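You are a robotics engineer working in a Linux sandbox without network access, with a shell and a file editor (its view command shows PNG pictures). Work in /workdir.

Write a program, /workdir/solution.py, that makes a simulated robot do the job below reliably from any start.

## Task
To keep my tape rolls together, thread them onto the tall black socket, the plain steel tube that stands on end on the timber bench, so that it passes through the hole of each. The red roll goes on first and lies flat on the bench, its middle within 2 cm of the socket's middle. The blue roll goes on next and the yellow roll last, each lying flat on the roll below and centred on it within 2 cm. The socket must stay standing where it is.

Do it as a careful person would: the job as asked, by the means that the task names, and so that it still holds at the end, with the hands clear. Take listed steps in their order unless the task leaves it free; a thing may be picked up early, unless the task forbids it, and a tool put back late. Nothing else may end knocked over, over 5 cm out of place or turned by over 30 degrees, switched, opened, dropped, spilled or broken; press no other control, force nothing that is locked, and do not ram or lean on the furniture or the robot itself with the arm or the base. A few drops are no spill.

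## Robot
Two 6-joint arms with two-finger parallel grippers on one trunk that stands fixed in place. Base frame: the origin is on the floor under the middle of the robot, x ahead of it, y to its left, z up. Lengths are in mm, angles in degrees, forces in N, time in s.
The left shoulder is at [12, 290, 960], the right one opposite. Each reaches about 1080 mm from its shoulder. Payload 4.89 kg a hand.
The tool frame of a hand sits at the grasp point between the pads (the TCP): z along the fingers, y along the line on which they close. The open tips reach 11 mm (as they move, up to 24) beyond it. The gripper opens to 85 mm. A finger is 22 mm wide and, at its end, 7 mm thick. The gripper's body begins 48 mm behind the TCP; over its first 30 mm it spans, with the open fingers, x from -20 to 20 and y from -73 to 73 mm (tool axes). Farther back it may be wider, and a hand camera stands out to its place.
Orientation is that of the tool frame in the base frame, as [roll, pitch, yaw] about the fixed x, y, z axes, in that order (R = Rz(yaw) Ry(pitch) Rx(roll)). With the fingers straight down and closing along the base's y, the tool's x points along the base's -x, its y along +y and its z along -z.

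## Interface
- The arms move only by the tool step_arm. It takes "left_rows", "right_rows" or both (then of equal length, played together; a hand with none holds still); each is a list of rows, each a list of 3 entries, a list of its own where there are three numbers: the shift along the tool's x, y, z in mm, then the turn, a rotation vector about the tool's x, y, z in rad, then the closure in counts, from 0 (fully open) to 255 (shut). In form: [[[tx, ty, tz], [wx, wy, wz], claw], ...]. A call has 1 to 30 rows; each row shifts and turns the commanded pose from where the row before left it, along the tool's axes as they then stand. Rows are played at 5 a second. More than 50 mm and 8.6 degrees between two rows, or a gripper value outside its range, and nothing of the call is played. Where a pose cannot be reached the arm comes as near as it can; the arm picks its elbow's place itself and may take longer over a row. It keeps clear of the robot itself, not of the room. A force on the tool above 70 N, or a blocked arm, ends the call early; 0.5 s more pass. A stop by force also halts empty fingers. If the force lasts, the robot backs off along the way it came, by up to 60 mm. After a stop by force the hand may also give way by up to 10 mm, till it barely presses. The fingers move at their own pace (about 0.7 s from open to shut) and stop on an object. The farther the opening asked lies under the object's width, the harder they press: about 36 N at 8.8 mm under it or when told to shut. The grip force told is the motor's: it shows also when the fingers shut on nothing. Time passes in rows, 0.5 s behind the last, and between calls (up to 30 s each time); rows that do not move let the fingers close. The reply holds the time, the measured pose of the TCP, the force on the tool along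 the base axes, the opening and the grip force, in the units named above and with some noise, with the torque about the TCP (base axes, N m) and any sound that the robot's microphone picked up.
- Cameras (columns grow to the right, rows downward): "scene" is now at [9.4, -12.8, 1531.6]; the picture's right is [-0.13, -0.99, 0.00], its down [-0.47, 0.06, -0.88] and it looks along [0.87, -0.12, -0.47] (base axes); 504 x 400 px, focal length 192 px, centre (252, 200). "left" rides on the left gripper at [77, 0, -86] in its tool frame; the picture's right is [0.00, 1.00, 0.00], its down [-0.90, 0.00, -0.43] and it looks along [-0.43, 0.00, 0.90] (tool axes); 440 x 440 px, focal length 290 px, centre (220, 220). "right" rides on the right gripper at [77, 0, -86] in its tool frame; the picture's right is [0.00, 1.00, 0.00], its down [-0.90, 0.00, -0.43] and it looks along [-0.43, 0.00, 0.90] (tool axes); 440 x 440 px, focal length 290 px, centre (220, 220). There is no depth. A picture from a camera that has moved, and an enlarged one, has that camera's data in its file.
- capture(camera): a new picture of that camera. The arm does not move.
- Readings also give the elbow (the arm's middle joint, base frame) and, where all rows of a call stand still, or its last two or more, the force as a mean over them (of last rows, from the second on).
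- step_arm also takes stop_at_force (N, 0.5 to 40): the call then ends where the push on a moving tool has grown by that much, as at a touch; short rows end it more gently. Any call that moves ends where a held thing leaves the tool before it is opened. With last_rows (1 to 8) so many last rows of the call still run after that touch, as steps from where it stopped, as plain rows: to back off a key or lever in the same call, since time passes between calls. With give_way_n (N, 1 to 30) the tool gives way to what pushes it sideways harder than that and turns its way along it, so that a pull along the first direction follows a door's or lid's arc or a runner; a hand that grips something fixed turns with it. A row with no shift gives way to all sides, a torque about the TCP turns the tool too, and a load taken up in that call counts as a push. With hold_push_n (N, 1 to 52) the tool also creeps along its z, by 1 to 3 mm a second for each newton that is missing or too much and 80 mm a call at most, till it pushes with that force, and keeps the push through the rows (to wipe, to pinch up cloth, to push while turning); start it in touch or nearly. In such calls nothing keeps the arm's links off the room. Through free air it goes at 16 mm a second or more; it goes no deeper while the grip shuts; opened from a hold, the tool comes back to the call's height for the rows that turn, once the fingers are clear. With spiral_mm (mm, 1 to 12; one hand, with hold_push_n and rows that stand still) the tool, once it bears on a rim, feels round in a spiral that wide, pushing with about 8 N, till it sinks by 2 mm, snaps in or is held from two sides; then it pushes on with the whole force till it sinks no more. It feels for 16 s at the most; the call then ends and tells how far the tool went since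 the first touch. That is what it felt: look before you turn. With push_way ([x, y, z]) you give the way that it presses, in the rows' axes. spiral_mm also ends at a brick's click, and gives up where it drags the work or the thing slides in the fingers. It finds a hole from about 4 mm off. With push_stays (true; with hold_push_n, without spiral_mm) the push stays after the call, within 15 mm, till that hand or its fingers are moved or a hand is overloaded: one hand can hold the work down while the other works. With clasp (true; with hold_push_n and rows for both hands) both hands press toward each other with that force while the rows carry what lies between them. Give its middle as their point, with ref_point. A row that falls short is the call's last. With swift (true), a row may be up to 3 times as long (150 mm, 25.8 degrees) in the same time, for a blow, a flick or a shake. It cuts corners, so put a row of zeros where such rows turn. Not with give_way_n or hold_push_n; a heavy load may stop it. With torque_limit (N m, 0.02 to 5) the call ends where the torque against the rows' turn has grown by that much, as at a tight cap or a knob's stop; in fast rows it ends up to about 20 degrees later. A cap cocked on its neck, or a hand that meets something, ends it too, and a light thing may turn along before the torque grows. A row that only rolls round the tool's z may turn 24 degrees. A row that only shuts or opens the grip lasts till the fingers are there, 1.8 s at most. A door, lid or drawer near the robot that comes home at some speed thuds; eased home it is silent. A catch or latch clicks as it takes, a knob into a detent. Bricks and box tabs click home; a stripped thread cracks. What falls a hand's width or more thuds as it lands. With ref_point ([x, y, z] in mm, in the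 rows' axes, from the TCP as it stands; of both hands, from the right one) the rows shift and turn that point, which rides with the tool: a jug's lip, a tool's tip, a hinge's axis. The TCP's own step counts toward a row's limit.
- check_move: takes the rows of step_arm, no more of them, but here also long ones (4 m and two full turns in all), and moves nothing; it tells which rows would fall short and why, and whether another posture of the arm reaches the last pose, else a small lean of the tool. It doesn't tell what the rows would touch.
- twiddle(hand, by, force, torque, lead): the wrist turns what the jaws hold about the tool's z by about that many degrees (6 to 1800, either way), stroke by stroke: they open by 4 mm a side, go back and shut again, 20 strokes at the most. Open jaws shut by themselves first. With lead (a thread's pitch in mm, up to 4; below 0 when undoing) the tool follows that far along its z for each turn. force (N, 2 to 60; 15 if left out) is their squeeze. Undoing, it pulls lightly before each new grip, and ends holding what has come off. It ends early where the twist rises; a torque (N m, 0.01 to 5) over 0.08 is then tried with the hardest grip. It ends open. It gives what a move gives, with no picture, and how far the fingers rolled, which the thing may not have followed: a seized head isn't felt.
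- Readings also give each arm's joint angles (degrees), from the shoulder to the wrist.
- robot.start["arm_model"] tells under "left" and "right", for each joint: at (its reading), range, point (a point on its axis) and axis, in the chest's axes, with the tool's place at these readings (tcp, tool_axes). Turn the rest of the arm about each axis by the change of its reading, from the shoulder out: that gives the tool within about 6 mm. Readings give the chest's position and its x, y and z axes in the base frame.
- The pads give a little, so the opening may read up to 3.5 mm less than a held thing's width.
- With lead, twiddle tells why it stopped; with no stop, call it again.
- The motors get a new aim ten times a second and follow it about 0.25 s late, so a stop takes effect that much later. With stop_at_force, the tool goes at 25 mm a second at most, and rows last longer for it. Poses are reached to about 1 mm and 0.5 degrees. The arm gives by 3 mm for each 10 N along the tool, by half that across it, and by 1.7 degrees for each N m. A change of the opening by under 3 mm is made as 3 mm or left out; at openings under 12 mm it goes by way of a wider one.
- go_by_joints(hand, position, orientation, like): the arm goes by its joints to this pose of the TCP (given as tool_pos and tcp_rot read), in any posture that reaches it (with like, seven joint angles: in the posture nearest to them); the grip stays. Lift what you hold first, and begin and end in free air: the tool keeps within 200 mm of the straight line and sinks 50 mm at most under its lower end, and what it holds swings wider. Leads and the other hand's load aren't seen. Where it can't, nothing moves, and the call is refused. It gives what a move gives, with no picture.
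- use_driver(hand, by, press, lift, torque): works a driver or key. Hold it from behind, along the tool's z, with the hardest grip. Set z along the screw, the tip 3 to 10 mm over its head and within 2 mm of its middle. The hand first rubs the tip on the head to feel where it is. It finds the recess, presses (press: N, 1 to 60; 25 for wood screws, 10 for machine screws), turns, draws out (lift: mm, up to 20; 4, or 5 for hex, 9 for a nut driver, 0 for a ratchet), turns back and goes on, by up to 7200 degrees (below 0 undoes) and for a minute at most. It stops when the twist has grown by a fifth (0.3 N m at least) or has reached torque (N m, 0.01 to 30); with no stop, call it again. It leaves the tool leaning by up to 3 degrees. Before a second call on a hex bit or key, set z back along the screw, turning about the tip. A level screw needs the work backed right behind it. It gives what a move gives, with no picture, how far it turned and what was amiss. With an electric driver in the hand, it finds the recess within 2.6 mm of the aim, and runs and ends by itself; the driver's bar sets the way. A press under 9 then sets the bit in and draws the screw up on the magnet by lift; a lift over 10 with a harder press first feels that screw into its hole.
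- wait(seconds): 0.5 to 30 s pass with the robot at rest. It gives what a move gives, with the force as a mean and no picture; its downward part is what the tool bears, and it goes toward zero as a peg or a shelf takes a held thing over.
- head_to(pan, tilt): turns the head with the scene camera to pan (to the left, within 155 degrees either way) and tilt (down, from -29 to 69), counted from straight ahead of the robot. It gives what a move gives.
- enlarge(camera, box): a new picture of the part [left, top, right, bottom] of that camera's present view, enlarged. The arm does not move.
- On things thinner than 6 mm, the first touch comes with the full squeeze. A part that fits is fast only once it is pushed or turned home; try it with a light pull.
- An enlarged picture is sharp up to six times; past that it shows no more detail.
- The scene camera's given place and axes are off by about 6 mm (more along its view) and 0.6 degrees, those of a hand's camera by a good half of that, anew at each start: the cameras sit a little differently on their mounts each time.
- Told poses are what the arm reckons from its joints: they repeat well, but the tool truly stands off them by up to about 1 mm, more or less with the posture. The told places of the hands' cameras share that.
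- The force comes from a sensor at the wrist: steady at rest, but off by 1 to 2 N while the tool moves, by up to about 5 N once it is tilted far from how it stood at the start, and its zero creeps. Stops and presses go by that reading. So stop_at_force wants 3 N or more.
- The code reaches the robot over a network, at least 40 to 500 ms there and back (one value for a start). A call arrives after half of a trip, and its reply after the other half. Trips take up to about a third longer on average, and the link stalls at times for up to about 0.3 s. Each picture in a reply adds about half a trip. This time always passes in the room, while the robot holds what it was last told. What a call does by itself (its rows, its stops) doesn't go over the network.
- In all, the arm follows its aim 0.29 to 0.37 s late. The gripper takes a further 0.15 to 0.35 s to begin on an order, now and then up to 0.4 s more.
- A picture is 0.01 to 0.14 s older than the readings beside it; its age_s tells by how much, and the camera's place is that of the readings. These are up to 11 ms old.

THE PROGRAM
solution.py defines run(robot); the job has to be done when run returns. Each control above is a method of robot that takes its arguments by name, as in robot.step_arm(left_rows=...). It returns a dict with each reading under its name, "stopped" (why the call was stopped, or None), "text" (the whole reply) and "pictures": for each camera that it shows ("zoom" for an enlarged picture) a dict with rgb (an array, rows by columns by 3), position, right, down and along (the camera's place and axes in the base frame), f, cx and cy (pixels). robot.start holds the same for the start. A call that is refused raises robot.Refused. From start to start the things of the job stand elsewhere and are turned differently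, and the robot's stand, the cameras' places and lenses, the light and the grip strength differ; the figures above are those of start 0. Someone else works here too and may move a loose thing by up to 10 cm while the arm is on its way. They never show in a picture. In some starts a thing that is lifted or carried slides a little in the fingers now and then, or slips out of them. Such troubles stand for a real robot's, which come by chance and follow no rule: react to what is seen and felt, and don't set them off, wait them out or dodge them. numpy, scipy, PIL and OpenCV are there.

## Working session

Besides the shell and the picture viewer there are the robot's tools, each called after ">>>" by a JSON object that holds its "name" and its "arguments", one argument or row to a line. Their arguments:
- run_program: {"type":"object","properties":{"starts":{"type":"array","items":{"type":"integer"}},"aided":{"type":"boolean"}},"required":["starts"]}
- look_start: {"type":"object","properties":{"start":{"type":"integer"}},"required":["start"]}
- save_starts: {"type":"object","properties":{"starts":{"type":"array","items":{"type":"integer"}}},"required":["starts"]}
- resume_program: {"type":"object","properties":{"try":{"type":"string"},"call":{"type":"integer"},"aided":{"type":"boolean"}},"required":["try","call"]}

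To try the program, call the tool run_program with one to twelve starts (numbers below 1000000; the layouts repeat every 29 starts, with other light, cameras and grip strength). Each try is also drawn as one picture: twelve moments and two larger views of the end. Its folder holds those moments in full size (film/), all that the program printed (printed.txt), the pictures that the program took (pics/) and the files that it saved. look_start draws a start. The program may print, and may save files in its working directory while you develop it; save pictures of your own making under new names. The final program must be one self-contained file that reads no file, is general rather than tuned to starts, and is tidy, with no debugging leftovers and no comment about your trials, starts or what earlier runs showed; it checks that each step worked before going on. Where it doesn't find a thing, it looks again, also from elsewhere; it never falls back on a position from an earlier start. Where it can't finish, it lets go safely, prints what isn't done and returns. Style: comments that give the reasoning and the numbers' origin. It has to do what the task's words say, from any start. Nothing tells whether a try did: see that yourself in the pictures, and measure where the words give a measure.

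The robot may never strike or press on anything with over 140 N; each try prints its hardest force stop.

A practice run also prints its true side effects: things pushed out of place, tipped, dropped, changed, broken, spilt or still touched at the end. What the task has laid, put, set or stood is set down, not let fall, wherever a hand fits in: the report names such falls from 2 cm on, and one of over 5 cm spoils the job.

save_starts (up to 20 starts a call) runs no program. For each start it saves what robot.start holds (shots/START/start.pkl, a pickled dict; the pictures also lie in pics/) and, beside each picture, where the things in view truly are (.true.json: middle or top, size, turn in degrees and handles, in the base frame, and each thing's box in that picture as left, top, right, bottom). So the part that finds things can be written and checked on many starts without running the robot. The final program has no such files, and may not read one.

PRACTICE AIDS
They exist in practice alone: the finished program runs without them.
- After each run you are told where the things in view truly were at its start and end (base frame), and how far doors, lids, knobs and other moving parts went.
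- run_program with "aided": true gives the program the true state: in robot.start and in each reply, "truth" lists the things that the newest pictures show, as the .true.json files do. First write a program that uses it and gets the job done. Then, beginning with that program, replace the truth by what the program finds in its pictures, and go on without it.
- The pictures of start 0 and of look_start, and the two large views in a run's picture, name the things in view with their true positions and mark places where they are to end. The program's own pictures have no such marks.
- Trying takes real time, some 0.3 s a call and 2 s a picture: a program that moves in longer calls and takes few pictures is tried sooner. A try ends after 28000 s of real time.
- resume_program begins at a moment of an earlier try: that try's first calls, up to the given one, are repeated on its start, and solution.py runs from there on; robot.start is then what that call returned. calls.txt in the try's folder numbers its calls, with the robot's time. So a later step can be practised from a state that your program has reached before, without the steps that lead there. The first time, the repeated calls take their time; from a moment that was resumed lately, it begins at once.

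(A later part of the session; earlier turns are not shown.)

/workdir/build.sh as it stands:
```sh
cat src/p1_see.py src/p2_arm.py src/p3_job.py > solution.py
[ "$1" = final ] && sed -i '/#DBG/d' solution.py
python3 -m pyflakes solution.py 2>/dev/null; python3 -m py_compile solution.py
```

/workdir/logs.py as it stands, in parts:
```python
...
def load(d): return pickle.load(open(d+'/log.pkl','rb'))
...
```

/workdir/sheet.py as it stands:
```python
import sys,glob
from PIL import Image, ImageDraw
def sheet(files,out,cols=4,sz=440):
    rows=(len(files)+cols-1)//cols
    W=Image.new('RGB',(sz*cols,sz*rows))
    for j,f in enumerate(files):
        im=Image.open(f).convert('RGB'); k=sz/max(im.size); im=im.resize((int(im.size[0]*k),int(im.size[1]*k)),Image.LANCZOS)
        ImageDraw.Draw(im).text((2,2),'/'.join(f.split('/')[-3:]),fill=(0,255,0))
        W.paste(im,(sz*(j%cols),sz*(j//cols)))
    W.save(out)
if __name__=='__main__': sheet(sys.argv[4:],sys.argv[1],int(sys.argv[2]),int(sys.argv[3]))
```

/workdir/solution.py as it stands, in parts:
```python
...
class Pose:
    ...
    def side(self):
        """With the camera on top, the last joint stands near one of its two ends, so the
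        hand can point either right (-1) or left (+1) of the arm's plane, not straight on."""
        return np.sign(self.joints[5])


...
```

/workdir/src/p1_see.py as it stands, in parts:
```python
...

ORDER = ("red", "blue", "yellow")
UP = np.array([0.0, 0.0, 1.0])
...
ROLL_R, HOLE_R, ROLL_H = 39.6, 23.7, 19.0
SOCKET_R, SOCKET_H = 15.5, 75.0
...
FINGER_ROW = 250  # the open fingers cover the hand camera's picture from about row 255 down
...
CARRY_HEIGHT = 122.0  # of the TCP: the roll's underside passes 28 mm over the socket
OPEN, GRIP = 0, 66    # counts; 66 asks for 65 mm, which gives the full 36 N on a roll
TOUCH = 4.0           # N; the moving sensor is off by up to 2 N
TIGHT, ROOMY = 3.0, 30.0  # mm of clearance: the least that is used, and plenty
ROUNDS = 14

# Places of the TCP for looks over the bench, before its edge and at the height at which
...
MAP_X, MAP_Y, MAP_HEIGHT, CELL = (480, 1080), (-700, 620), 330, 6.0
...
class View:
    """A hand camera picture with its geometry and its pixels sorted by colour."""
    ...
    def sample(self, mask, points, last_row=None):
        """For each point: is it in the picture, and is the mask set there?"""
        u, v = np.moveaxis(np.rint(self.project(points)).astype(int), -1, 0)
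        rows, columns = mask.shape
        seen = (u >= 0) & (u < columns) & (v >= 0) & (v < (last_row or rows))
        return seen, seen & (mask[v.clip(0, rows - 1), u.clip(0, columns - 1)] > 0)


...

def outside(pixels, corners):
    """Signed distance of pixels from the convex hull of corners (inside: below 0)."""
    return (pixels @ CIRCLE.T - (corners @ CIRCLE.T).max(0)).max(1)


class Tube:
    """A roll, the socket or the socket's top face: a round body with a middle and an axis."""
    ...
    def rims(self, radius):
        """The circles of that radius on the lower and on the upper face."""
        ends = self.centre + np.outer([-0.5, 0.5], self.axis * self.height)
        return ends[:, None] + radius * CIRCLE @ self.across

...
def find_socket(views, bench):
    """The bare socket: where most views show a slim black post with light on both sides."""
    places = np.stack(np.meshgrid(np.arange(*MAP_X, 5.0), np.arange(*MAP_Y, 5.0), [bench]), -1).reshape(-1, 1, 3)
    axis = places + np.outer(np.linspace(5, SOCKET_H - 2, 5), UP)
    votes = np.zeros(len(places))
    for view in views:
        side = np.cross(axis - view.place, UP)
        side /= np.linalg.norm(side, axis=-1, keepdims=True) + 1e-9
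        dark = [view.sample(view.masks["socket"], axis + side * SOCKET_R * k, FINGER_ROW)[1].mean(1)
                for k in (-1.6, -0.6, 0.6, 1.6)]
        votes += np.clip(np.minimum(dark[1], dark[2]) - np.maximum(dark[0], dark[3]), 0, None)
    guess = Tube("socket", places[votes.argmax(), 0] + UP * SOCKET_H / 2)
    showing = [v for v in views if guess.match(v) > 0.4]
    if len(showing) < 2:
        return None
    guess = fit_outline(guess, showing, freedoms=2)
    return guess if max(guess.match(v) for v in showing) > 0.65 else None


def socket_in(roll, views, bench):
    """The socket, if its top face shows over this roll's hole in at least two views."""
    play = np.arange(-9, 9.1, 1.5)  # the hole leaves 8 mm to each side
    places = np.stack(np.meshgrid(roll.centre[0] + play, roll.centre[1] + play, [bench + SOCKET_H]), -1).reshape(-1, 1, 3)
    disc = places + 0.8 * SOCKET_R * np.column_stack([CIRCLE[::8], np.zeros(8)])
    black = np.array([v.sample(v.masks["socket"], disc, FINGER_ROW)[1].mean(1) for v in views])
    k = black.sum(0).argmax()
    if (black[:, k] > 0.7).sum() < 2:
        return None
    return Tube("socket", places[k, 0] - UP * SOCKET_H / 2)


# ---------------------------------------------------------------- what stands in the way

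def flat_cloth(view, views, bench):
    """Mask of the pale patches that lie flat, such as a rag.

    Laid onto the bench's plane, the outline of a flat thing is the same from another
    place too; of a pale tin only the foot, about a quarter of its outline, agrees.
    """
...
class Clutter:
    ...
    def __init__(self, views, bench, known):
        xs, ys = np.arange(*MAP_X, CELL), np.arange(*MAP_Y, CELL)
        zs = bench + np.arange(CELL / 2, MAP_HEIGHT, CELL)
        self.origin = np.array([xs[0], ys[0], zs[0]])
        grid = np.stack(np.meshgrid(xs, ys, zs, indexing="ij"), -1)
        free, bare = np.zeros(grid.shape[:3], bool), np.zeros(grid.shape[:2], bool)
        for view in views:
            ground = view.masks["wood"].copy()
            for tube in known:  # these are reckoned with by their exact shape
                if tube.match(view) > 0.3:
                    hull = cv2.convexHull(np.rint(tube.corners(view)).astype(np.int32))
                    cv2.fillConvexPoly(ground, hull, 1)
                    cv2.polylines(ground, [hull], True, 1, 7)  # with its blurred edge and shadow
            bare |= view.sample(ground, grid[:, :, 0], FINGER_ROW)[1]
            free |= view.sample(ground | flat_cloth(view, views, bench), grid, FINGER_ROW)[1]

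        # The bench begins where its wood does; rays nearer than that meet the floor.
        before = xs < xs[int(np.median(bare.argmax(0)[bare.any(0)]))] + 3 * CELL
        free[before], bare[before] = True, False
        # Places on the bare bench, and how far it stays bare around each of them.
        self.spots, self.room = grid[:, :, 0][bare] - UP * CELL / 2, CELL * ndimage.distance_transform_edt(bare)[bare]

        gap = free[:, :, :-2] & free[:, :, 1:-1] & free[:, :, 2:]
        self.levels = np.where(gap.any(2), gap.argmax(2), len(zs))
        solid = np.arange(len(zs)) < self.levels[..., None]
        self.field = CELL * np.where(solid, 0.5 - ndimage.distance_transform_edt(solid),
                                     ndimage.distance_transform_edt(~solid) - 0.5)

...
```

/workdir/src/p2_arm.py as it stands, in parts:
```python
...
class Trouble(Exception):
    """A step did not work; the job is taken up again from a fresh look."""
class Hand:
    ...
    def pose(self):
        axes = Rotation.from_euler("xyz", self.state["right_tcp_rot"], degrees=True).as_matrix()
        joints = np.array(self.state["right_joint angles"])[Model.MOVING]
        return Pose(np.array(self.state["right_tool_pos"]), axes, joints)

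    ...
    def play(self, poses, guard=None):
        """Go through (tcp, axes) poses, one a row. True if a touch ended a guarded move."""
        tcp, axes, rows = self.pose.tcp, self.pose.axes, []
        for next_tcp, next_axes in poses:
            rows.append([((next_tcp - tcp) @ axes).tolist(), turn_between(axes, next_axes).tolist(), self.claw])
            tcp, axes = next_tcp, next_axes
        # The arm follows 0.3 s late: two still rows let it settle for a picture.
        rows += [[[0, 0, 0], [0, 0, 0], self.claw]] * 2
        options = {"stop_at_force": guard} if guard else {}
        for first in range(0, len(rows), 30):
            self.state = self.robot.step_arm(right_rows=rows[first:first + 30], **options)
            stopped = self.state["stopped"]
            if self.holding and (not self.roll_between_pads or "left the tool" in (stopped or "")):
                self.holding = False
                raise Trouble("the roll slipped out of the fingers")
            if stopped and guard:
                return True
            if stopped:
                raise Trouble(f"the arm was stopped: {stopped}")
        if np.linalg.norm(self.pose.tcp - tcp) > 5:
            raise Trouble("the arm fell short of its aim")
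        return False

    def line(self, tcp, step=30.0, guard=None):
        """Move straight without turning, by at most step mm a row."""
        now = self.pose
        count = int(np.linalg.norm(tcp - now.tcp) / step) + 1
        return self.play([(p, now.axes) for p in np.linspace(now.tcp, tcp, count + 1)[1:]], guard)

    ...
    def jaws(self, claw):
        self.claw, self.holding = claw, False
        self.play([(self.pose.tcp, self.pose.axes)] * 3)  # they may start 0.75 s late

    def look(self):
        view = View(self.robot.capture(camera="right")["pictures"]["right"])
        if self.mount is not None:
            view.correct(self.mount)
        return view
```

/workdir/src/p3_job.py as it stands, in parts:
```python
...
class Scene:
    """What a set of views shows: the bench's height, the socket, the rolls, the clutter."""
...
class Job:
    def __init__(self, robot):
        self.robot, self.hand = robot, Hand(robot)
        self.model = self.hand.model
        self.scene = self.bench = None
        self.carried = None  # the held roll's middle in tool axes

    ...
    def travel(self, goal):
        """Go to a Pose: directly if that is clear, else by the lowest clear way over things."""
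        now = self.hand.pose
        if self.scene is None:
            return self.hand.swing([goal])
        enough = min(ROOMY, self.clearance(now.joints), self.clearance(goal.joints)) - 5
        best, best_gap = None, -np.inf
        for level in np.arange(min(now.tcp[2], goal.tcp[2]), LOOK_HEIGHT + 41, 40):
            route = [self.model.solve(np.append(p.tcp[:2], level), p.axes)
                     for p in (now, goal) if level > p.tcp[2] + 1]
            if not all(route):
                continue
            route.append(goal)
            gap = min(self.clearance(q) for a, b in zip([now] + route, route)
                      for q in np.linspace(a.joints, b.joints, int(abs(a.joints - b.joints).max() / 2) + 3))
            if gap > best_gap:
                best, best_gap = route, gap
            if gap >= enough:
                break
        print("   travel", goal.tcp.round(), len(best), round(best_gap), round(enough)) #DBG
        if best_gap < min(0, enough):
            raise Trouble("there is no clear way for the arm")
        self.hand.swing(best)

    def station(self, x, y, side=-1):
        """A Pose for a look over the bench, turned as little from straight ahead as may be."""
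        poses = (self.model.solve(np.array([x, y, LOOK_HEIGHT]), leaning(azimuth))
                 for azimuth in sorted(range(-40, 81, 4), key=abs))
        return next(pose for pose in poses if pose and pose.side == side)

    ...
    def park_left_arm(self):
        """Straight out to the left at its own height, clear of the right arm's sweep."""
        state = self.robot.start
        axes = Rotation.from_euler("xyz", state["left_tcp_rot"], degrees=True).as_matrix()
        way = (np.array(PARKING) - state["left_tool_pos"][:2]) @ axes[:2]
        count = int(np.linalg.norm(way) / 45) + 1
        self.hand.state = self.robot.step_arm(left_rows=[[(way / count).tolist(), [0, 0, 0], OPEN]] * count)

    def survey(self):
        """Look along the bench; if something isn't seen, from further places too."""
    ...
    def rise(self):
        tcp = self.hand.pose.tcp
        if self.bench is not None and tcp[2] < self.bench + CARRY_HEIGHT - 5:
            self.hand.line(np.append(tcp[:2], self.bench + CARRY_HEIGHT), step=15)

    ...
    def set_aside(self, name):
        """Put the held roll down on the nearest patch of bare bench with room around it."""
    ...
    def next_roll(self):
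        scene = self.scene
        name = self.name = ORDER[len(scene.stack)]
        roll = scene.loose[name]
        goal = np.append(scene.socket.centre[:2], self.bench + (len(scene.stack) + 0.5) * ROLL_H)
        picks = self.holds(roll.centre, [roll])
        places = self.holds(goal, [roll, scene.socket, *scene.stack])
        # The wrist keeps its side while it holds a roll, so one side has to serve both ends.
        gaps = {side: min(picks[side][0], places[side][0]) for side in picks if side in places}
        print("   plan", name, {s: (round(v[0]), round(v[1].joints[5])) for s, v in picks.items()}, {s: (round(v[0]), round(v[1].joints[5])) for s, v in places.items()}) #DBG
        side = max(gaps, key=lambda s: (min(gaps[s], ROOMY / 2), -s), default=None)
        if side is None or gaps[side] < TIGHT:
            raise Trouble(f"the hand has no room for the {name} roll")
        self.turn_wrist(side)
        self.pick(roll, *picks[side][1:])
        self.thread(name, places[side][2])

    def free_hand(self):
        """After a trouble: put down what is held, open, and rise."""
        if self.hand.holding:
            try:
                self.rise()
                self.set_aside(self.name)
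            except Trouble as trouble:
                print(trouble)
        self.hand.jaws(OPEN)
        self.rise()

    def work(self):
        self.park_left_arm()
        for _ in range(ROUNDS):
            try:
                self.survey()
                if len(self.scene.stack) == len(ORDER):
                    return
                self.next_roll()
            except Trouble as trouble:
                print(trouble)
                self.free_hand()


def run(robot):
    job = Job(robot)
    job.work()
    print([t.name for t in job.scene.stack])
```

```bash
cd /workdir && cat > t4.py <<'EOF'
import json,sys,glob,numpy as np
from PIL import Image
exec(open('src/p1_see.py').read())
def pic(p):
    j=json.load(open(p[:-4]+'.json')); j=dict(j); j['rgb']=np.array(Image.open(p).convert('RGB'))
    return j
if __name__=='__main__':
    print(json.load(open('runs/007_start6/pics/120_right.json')))
    ims=[]
    for n in (120,122,124,126):
        im=Image.open(f'runs/007_start6/pics/{n}_right.png'); ims.append(f'runs/007_start6/pics/{n}_right.png')
EOF
python3 t4.py; python3 sheet.py v/s.png 2 600 runs/007_start6/pics/12[0246]_right.png
```

```text
{'position': [491.4, -289.2, 1463.4], 'right': [-0.205, -0.9788, -0.0037], 'down': [-0.9171, 0.1934, -0.3487], 'along': [0.342, -0.068, -0.9372], 'f': 290.5, 'cx': 220.0, 'cy': 220.0, 'age_s': 0.04}
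```

View /workdir/v/s.png

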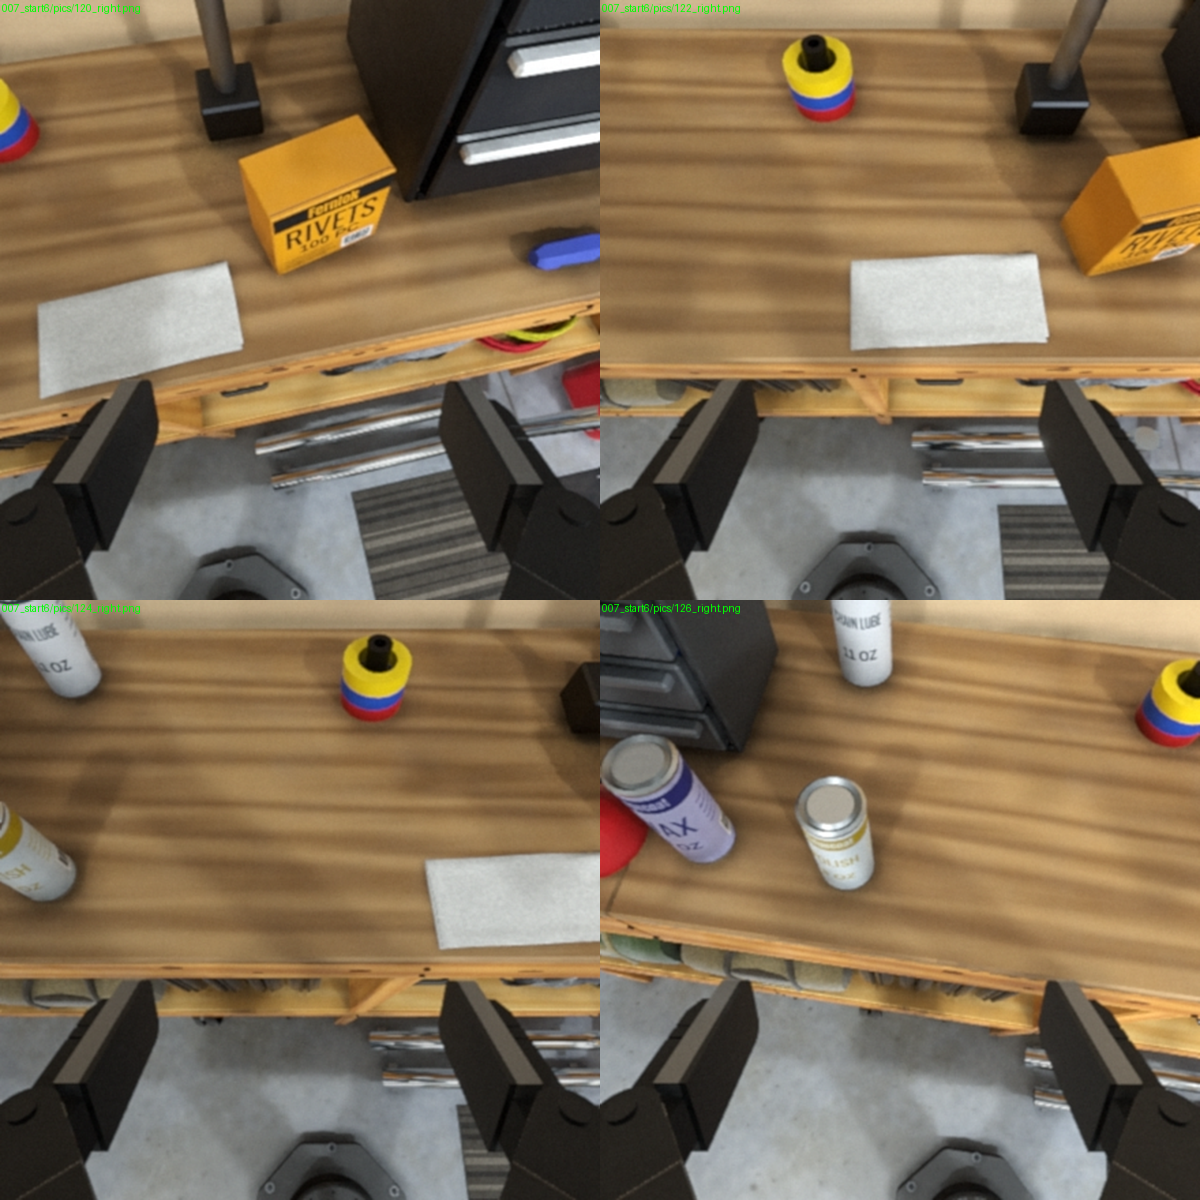

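```bash
cd /workdir && for d in runs/005_* runs/006_*; do echo $d; grep -i -m3 "grip" $d/printed.txt | cut -c1-200; done; sed -n 1,30p runs/007_start6/calls.txt | cut -c1-200; tail -2 runs/007_start6/calls.txt | cut -c1-200
```

```text
runs/005_start1
  held gripped red [ 3.4  2.1 -8.8] tilt 0 w 79.6
  held gripped blue [ 2.8 -0.1 -9.1] tilt 0 w 79.2
  held gripped yellow [ 3.   1.1 -9.3] tilt 0 w 79.6
runs/006_start13
runs/006_start17
runs/006_start3
runs/006_start6
runs/006_start7
runs/006_start9
1 2.9 s step_arm
2 9.3 s step_arm
3 9.4 s capture
4 11.9 s step_arm
5 12.0 s capture
6 14.3 s step_arm
7 14.4 s capture
8 16.9 s step_arm
9 17.0 s capture
10 21.1 s step_arm
11 21.2 s capture
12 23.1 s step_arm
13 23.2 s capture
14 24.8 s step_arm
15 27.1 s step_arm
16 29.3 s step_arm
17 29.5 s capture
18 32.3 s step_arm
19 35.9 s step_arm
20 36.0 s capture
21 37.6 s step_arm
22 37.7 s capture
23 43.1 s step_arm
24 43.2 s capture
25 45.2 s step_arm
26 47.8 s step_arm
27 52.0 s step_arm
28 52.1 s capture
29 54.6 s step_arm
30 54.7 s capture
101 172.1 s step_arm
102 172.2 s capture
```

```bash
cd /workdir && cat logs.py; python3 - <<'EOF'
import pickle,glob
for d in sorted(glob.glob('runs/00[56]_*')):
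    try: L=pickle.load(open(d+'/log.pkl','rb'))
    except Exception as e: print(d,e); continue
    out=[]
    for e in L:
        r=e if isinstance(e,dict) else [x for x in e if isinstance(x,dict)][-1]
        if 'right_grip_force' in r and r['right_grip_force']>3: out.append(r['right_grip_force'])
    print(d,out[:6])
EOF
```

```text
import pickle,glob,numpy as np,cv2
def load(d): return pickle.load(open(d+'/log.pkl','rb'))
DIRS=sorted(glob.glob('runs/00[56]_start*'))
def grid(ims,cols,out):
    h=max(i.shape[0] for i in ims);w=max(i.shape[1] for i in ims);rows=(len(ims)+cols-1)//cols
    W=np.zeros((rows*h,cols*w,3),np.uint8)
    for j,i in enumerate(ims):
        if i.ndim==2: i=np.dstack([i]*3)
        W[(j//cols)*h:(j//cols)*h+i.shape[0],(j%cols)*w:(j%cols)*w+i.shape[1]]=i
    cv2.imwrite(out,W[...,::-1])
runs/005_start1 [26.6, 26.7, 26.5, 27.1, 26.3, 26.8]
runs/006_start13 [33.8]
runs/006_start17 [39.9, 39.3, 39.8, 40.2, 39.6, 39.3]
runs/006_start3 [27.6, 28.1, 28.0, 28.0, 28.1, 27.9]
runs/006_start6 [27.6]
runs/006_start7 [33.9, 33.9, 33.5, 33.2, 33.4, 33.8]
runs/006_start9 [29.9, 29.1, 29.4, 29.0, 29.6, 30.0]
```

```bash
cd /workdir && python3 - <<'EOF'
import re
p='src/p1_see.py'; s=open(p).read()
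old=s[s.index('def socket_in('):s.index('# ---------------------------------------------------------------- what stands in the way')]
new='''def socket_in(roll, views, bench):
    """The socket, if its top face shows over this roll's hole in at least two views."""
    play = np.arange(-9, 9.1, 1.5)  # the hole leaves 8 mm to each side
    places = lattice(roll.centre[0] + play, roll.centre[1] + play, [bench + SOCKET_H]).reshape(-1, 1, 3)
    rim = Tube("socket top", np.zeros(3)).rims(SOCKET_R)[0]
    scores = []
    for view in views:
        # The shaft is black as well, but only at the top does the black end on the far side.
        far = rim[rim @ (roll.centre - view.place) > 0]
        face, beyond = (view.sample(view.masks["socket"], places + k * far, FINGER_ROW)[1].mean(1)
                        for k in (0.7, 1.4))
        scores.append(face - beyond)
    k = np.sum(scores, axis=0).argmax()
    if sum(score[k] > 0.6 for score in scores) < 2:
        return None
    return Tube("socket", places[k, 0] - UP * SOCKET_H / 2)


'''
s=s.replace(old,new)
s=s.replace('''def outside(pixels, corners):''','''def lattice(xs, ys, zs):
    return np.stack(np.meshgrid(xs, ys, zs, indexing="ij"), -1)


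def outside(pixels, corners):''')
s=s.replace('''np.stack(np.meshgrid(np.arange(*MAP_X, 5.0), np.arange(*MAP_Y, 5.0), [bench]), -1).reshape(-1, 1, 3)''','''lattice(np.arange(*MAP_X, 5.0), np.arange(*MAP_Y, 5.0), [bench]).reshape(-1, 1, 3)''')
s=s.replace('''grid = np.stack(np.meshgrid(xs, ys, zs, indexing="ij"), -1)''','''grid = lattice(xs, ys, zs)''')
s=s.replace('''OPEN, GRIP = 0, 66    # counts; 66 asks for 65 mm, which gives the full 36 N on a roll''','''OPEN, GRIP = 0, 66    # counts; 66 asks for 65 mm, over 8.8 mm under a roll: the full squeeze''')
s=s.replace('''ORDER = ("red", "blue", "yellow")''','''def dbg(*a): open("dbg.txt", "a").write(" ".join(str(np.round(x, 1).tolist()) if isinstance(x, (np.ndarray, float)) else str(x) for x in a) + "\\n") #DBG
ORDER = ("red", "blue", "yellow")''')
open(p,'w').write(s)

p='src/p3_job.py'; s=open(p).read()
s=re.sub(r'print\((".*)\) #DBG',r'dbg(\1) #DBG',s)
s=s.replace('len(best), round(best_gap)','len(best or []), float(best_gap)')
s=s.replace('{s: (round(v[0]), round(v[1].joints[5])) for s, v in picks.items()}, {s: (round(v[0]), round(v[1].joints[5])) for s, v in places.items()}','[{int(s): (round(v[0]), round(v[1].joints[5])) for s, v in w.items()} for w in (picks, places)]')
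open(p,'w').write(s)
EOF
cat > t4.py <<'EOF'
import json,sys,glob,numpy as np
from PIL import Image
exec(open('solution.py').read())
def pic(p):
    j=json.load(open(p[:-4]+'.json')); j=dict(j); j['rgb']=np.array(Image.open(p).convert('RGB'))
    return j
def surveys(d):
    "groups of consecutive survey pictures"
    out=[];cur=[]
    for p in sorted(glob.glob(d+'/pics/*_right.png'))[1:]:
        j=pic(p)
        if j['position'][2]>1440: cur.append((p,j))
        elif cur: out.append(cur);cur=[]
        if len(cur)==4: out.append(cur);cur=[]
    return out
if __name__=='__main__':
    for g in surveys(sys.argv[1]):
        views=[View(j) for p,j in g]
        sc=Scene(views,None if len(sys.argv)<3 else float(sys.argv[2]))
        print(g[0][0][-14:],sc.bench,[(t.name,t.centre.round(1).tolist()) for t in sc.things],len(sc.stack))
EOF
sh build.sh; python3 t4.py runs/007_start6 1069
```

```text
/004_right.png 1069.0 [('red', [684.4, 241.7, 1081.2]), ('blue', [801.7, -91.7, 1080.7]), ('yellow', [657.5, 7.1, 1081.1]), ('socket', [924.2, -3.4, 1106.5])] 0
/036_right.png 1069.0 [('blue', [801.4, -91.8, 1081.1]), ('yellow', [657.7, 7.0, 1080.8]), ('red', [921.5, -4.4, 1080.6]), ('socket', [921.5, -2.9, 1106.5])] 1
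/058_right.png 1069.0 [('blue', [803.0, -90.8, 1081.4]), ('yellow', [657.6, 7.1, 1081.3]), ('red', [921.8, -4.2, 1080.5]), ('socket', [921.8, -2.7, 1106.5])] 1
/090_right.png 1069.0 [('yellow', [657.8, 7.0, 1080.6]), ('red', [921.5, -2.9, 1078.5]), ('blue', [923.0, -2.9, 1099.1]), ('socket', [921.5, -2.9, 1106.5])] 2
/120_right.png 1069.0 [('red', [916.7, -0.5, 1078.5]), ('blue', [916.7, -0.5, 1097.5]), ('yellow', [922.7, -3.5, 1119.7]), ('socket', [916.7, -0.5, 1106.5])] 3
```

```bash
cd /workdir && python3 - <<'EOF'
p='src/p3_job.py'; s=open(p).read()
old=s[s.index('    def free_hand(self):'):]
new='''    def free_hand(self):
        """After a trouble: put down what is held, open, and rise."""
        hand = self.hand
        try:
            if hand.holding:
                self.rise()
                self.set_aside(self.name)
        except Trouble as trouble:
            print(trouble)
        try:
            if hand.holding:  # as a last resort, straight down until it bears on something
                hand.line(np.append(hand.pose.tcp[:2], self.bench + ROLL_H / 2), step=5, guard=TOUCH)
        except Trouble as trouble:
            print(trouble)
        try:
            hand.jaws(OPEN)
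            self.rise()
        except Trouble as trouble:
            print(trouble)

    def work(self):
        """Thread roll after roll, each after a fresh look. Gives the rolls seen in place."""
        self.park_left_arm()
        done, troubles = (), []
        for _ in range(ROUNDS):
            try:
                self.survey()
                stack = tuple(roll.name for roll in self.scene.stack)
                if stack != ORDER[:len(stack)]:
                    raise Trouble("the rolls on the socket are out of order: " + ", ".join(stack))
                done = stack
                if done == ORDER:
                    break
                self.next_roll()
            except Trouble as trouble:
                print(trouble)
                dbg("TROUBLE", trouble, self.hand.state["time"], self.hand.pose.tcp) #DBG
                self.free_hand()
                troubles.append(str(trouble))
                if troubles[-REPEATS:] == [str(trouble)] * REPEATS:
                    break
        return done


def run(robot):
    done = Job(robot).work()
    if done == ORDER:
        print("Done: the red, blue and yellow rolls lie on the socket in that order.")
    else:
        print("Not done: these rolls are not on the socket: " + ", ".join(ORDER[len(done):]))
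'''
s=s.replace(old,new)
s=s.replace('''        self.scene = self.bench = None
''','''        self.scene = self.bench = self.name = None
''')
s=s.replace('''        return next(pose for pose in poses if pose and pose.side == side)''','''        pose = next((pose for pose in poses if pose and pose.side == side), None)
        if pose is None:
            raise Trouble("the arm cannot reach a place for a look")
        return pose''')
open(p,'w').write(s)
p='src/p1_see.py'; s=open(p).read()
s=s.replace('''ROUNDS = 14
''','''ROUNDS, REPEATS = 16, 5
''')
open(p,'w').write(s)
p='src/p2_arm.py'; s=open(p).read()
s=s.replace('''            self.state = self.robot.step_arm(right_rows=rows[first:first + 30], **options)
''','''            try:
                self.state = self.robot.step_arm(right_rows=rows[first:first + 30], **options)
            except self.robot.Refused as refusal:
                raise Trouble(f"a move was refused: {refusal}")
''')
s=s.replace('''                self.holding = False
                raise Trouble("the roll slipped''','''                self.holding = False
                dbg("slip", stopped, self.state["right_width"], self.pose.tcp) #DBG
                raise Trouble("the roll slipped''')
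open(p,'w').write(s)
EOF
sh build.sh
```

```text
(no output)
```

>>> {"name": "run_program", "arguments": {
  "starts": [22,27,28]
}}

```text
start 22: the program ran to its end; ended at 174 s after 90 calls; force stops 0; side effects: none; picture: runs/008_start22/film.png
truly, at the start (base frame, mm): tape roll middle [712.0, 216.0, 1080.0], turned 70.0 degrees; tape roll middle [753.0, -204.0, 1080.0], turned -116.0 degrees; tape roll middle [646.0, 42.0, 1080.0], turned -36.0 degrees; impact socket middle [776.0, -13.0, 1107.0], turned -90.0 degrees; shop rag middle [644.0, -200.0, 1071.0], its own corners [[591.0, -101.0, 1071.0], [599.0, -300.0, 1071.0], [604.0, -302.0, 1073.0], [592.0, -104.0, 1074.0]], 52% lying open; polish tin middle [670.0, 310.0, 1130.0], turned -90.0 degrees
truly, at the end (base frame, mm): tape roll middle [774.0, -14.0, 1080.0], turned 50.0 degrees; tape roll middle [775.0, -13.0, 1099.0], turned -106.0 degrees; tape roll middle [773.0, -14.0, 1118.0], turned -46.0 degrees; impact socket middle [776.0, -13.0, 1107.0], turned -90.0 degrees; polish tin middle [670.0, 310.0, 1130.0], turned -90.0 degrees; wax tin middle [680.0, 470.0, 1135.0], turned -90.0 degrees; funnel middle [670.0, 600.0, 1140.0], turned -90.0 degrees
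truly, parts that move: tackle box lid latch turns from 0 (shut) to 70 (open) degrees: 0 at the start, 0 to 0 on the way, 0 at the end; tackle box second drawer slides from 0 (shut) to 134 (open) mm: 0 at the start, 0 to 0 on the way, 0 at the end; tackle box top drawer slides from 0 (shut) to 134 (open) mm: 0 at the start, 0 to 0 on the way, 0 at the end; tackle box bottom drawer slides from 0 (shut) to 134 (open) mm: 0 at the start, 0 to 0 on the way, 0 at the end; tackle box lid turns from 0 (shut) to 95 (open) degrees: -0 at the start, -0 to -0 on the way, -0 at the end; black tool case lid turns from 0 (shut) to 105 (open) degrees: -0 at the start, -0 to -0 on the way, -0 at the end
Done: the red, blue and yellow rolls lie on the socket in that order.

start 27: the program ran to its end; ended at 167 s after 86 calls; force stops 0; side effects: none; picture: runs/008_start27/film.png
truly, at the start (base frame, mm): tape roll middle [740.0, 271.0, 1080.0], turned 94.0 degrees; tape roll middle [767.0, -78.0, 1080.0], turned -44.0 degrees; tape roll middle [621.0, 131.0, 1080.0], turned 70.0 degrees; impact socket middle [745.0, 43.0, 1107.0], turned -90.0 degrees; polish tin middle [670.0, 360.0, 1130.0], turned -90.0 degrees; shop rag middle [644.0, -150.0, 1071.0], its own corners [[591.0, -51.0, 1071.0], [599.0, -250.0, 1071.0], [604.0, -252.0, 1073.0], [592.0, -54.0, 1074.0]], 52% lying open; wax tin middle [680.0, 520.0, 1135.0], turned -90.0 degrees
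truly, at the end (base frame, mm): tape roll middle [745.0, 43.0, 1080.0], turned 79.0 degrees; tape roll middle [742.0, 42.0, 1099.0], turned -39.0 degrees; tape roll middle [743.0, 43.0, 1118.0], turned 60.0 degrees; impact socket middle [745.0, 43.0, 1107.0], turned -90.0 degrees; hardware pack middle [720.0, -350.0, 1125.0], turned -76.0 degrees; shop rag middle [644.0, -150.0, 1071.0], its own corners [[591.0, -51.0, 1071.0], [599.0, -250.0, 1071.0], [604.0, -252.0, 1073.0], [592.0, -54.0, 1074.0]], 52% lying open; funnel middle [670.0, 650.0, 1140.0], turned -90.0 degrees; tape roll middle [823.0, -550.0, 1203.0], turned -90.0 degrees; clamp middle [900.0, -285.0, 1195.0], turned -90.0 degrees; screwdriver middle [630.0, -670.0, 1085.0], turned -90.0 degrees; wax tin middle [680.0, 520.0, 1135.0], turned -90.0 degrees
truly, parts that move: tackle box top drawer slides from 0 (shut) to 134 (open) mm: 0 at the start, 0 to 0 on the way, 0 at the end; tackle box second drawer slides from 0 (shut) to 134 (open) mm: 0 at the start, 0 to 0 on the way, 0 at the end; tackle box lid latch turns from 0 (shut) to 70 (open) degrees: 0 at the start, 0 to 0 on the way, 0 at the end; tackle box bottom drawer slides from 0 (shut) to 134 (open) mm: 0 at the start, 0 to 0 on the way, 0 at the end; tackle box lid turns from 0 (shut) to 95 (open) degrees: -0 at the start, -0 to -0 on the way, -0 at the end; black tool case lid turns from 0 (shut) to 105 (open) degrees: -0 at the start, -0 to -0 on the way, -0 at the end
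Done: the red, blue and yellow rolls lie on the socket in that order.

start 28: the program ran to its end; ended at 205 s after 90 calls; force stops 0; side effects: none; picture: runs/008_start28/film.png
truly, at the start (base frame, mm): tape roll middle [768.0, 259.0, 1080.0], turned -44.0 degrees; timber bench middle part top [810.0, 540.0, 1070.0], turned -90.0 degrees; tape roll middle [783.0, -125.0, 1080.0], turned -15.0 degrees; tape roll middle [718.0, 141.0, 1080.0], turned -7.0 degrees; impact socket middle [740.0, 25.0, 1107.0], turned -90.0 degrees; funnel middle [670.0, 600.0, 1140.0], turned -90.0 degrees; shop rag middle [644.0, -200.0, 1071.0], its own corners [[591.0, -101.0, 1071.0], [599.0, -300.0, 1071.0], [604.0, -302.0, 1073.0], [592.0, -104.0, 1074.0]], 52% lying open; screwdriver middle [630.0, 790.0, 1084.0], turned -90.0 degrees; flashlight middle [683.0, 720.0, 1088.0], turned -90.0 degrees; wax tin middle [680.0, 470.0, 1135.0], turned -90.0 degrees; tackle box lid latch middle [783.0, 600.0, 1295.0], turned to 0.0 degrees (shut 0.0, open 70.0)
truly, at the end (base frame, mm): tape roll middle [739.0, 24.0, 1080.0], turned -64.0 degrees; timber bench middle part top [810.0, 540.0, 1070.0], turned -90.0 degrees; tape roll middle [738.0, 25.0, 1099.0], turned -46.0 degrees; tape roll middle [738.0, 25.0, 1118.0], turned 23.0 degrees; impact socket middle [740.0, 25.0, 1107.0], turned -90.0 degrees; shop rag middle [644.0, -200.0, 1071.0], its own corners [[591.0, -101.0, 1071.0], [599.0, -300.0, 1071.0], [604.0, -302.0, 1073.0], [592.0, -104.0, 1074.0]], 52% lying open; hardware pack middle [720.0, -400.0, 1125.0], turned -76.0 degrees; funnel middle [670.0, 600.0, 1140.0], turned -90.0 degrees; clamp middle [900.0, -335.0, 1195.0],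 turned -90.0 degrees
truly, parts that move: tackle box lid latch turns from 0 (shut) to 70 (open) degrees: 0 at the start, 0 to 0 on the way, 0 at the end; tackle box second drawer slides from 0 (shut) to 134 (open) mm: 0 at the start, 0 to 0 on the way, 0 at the end; tackle box top drawer slides from 0 (shut) to 134 (open) mm: 0 at the start, 0 to 0 on the way, 0 at the end; tackle box bottom drawer slides from 0 (shut) to 134 (open) mm: 0 at the start, 0 to 0 on the way, 0 at the end; tackle box lid turns from 0 (shut) to 95 (open) degrees: -0 at the start, -0 to -0 on the way, -0 at the end; black tool case lid turns from 0 (shut) to 105 (open) degrees: -0 at the start, -0 to -0 on the way, -0 at the end
Done: the red, blue and yellow rolls lie on the socket in that order.
```

```bash
cd /workdir && for d in runs/008_*; do echo == $d; grep -E "plan|TROUBLE|slip|scene|down" $d/dbg.txt | cut -c1-220; done
```

```text
== runs/008_start22
   scene 1070.7 [('red', [712.4, 217.3, 1078.4]), ('blue', [753.4, -201.8, 1080.5]), ('yellow', [646.7, 42.6, 1080.2]), ('socket', [774.7, -11.0, 1108.2])] 0
   plan red [{-1: (2, -166), 1: (31, 153)}, {-1: (36, -161), 1: (23, 157)}]
   down True [772.1, -17.0, 1089.1] -1.6
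   scene 1070.7 [('blue', [754.1, -201.9, 1079.4]), ('yellow', [648.2, 42.7, 1080.1]), ('red', [773.6, -12.2, 1079.4]), ('socket', [770.6, -10.7, 1108.2])] 1
   plan blue [{-1: (61, -164), 1: (32, 163)}, {-1: (49, -161), 1: (34, 162)}]
   down True [771.6, -13.0, 1107.5] -2.0
   scene 1070.7 [('yellow', [646.5, 42.7, 1079.9]), ('red', [770.8, -11.6, 1080.2]), ('blue', [775.3, -10.1, 1098.5]), ('socket', [770.8, -11.6, 1108.2])] 2
   plan yellow [{-1: (56, -163), 1: (35, 164)}, {-1: (44, -161), 1: (29, 167)}]
   down True [769.4, -14.1, 1126.7] -1.3
   scene 1070.7 [('red', [770.6, -10.1, 1080.2]), ('blue', [770.6, -10.1, 1099.2]), ('yellow', [776.6, -13.1, 1114.9]), ('socket', [770.6, -10.1, 1108.2])] 3
== runs/008_start27
   scene 1070.8 [('red', [740.2, 269.9, 1080.8]), ('blue', [766.9, -79.1, 1080.3]), ('yellow', [623.2, 130.1, 1079.6]), ('socket', [743.9, 41.7, 1108.3])] 0
   plan red [{-1: (7, -169), 1: (31, 155)}, {-1: (30, -147), 1: (16, 157)}]
   down True [742.6, 39.5, 1089.1] -1.0
   scene 1070.8 [('blue', [766.7, -79.3, 1080.8]), ('yellow', [623.1, 130.5, 1078.6]), ('red', [743.6, 41.5, 1079.6]), ('socket', [740.6, 41.5, 1108.3])] 1
   plan blue [{-1: (18, -165), 1: (23, 167)}, {-1: (46, -162), 1: (36, 162)}]
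   down True [737.7, 41.0, 1108.2] -1.4
   scene 1070.8 [('yellow', [622.8, 129.6, 1080.2]), ('red', [740.3, 42.0, 1080.3]), ('blue', [741.8, 40.5, 1099.7]), ('socket', [740.3, 42.0, 1108.3])] 2
   plan yellow [{-1: (60, -162), 1: (39, 161)}, {-1: (57, -162), 1: (36, 162)}]
   down True [739.8, 42.5, 1127.6] -0.8
   scene 1070.8 [('red', [740.2, 41.8, 1080.3]), ('blue', [740.2, 41.8, 1099.3]), ('yellow', [743.2, 41.8, 1118.3]), ('socket', [740.2, 41.8, 1108.3])] 3
== runs/008_start28
   scene 1072.8 [('red', [768.9, 260.1, 1082.9]), ('blue', [784.4, -124.1, 1082.3]), ('yellow', [719.5, 142.2, 1082.1]), ('socket', [740.4, 25.9, 1110.3])] 0
   plan red [{1: (13, 154)}, {-1: (20, -168), 1: (33, 160)}]
   down True [736.6, 21.5, 1089.8] -1.8
   scene 1072.8 [('blue', [784.1, -124.2, 1082.4]), ('yellow', [719.8, 142.0, 1081.4]), ('red', [740.1, 24.8, 1081.4]), ('socket', [738.6, 27.8, 1110.3])] 1
   plan blue [{-1: (38, -164), 1: (27, 168)}, {-1: (30, -117), 1: (37, 161)}]
   down True [736.5, 26.7, 1115.1] -2.0
   scene 1072.8 [('yellow', [719.6, 142.0, 1081.8]), ('red', [740.8, 27.8, 1082.3]), ('blue', [739.3, 26.3, 1102.0]), ('socket', [740.8, 27.8, 1110.3])] 2
   plan yellow [{-1: (31, -121), 1: (6, 148)}, {-1: (52, -163), 1: (31, 161)}]
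   down True [734.4, 24.3, 1128.6] -2.0
   scene 1072.8 [('red', [736.6, 27.2, 1082.3]), ('blue', [736.6, 27.2, 1101.3]), ('yellow', [739.6, 25.7, 1120.8]), ('socket', [736.6, 27.2, 1110.3])] 3
```

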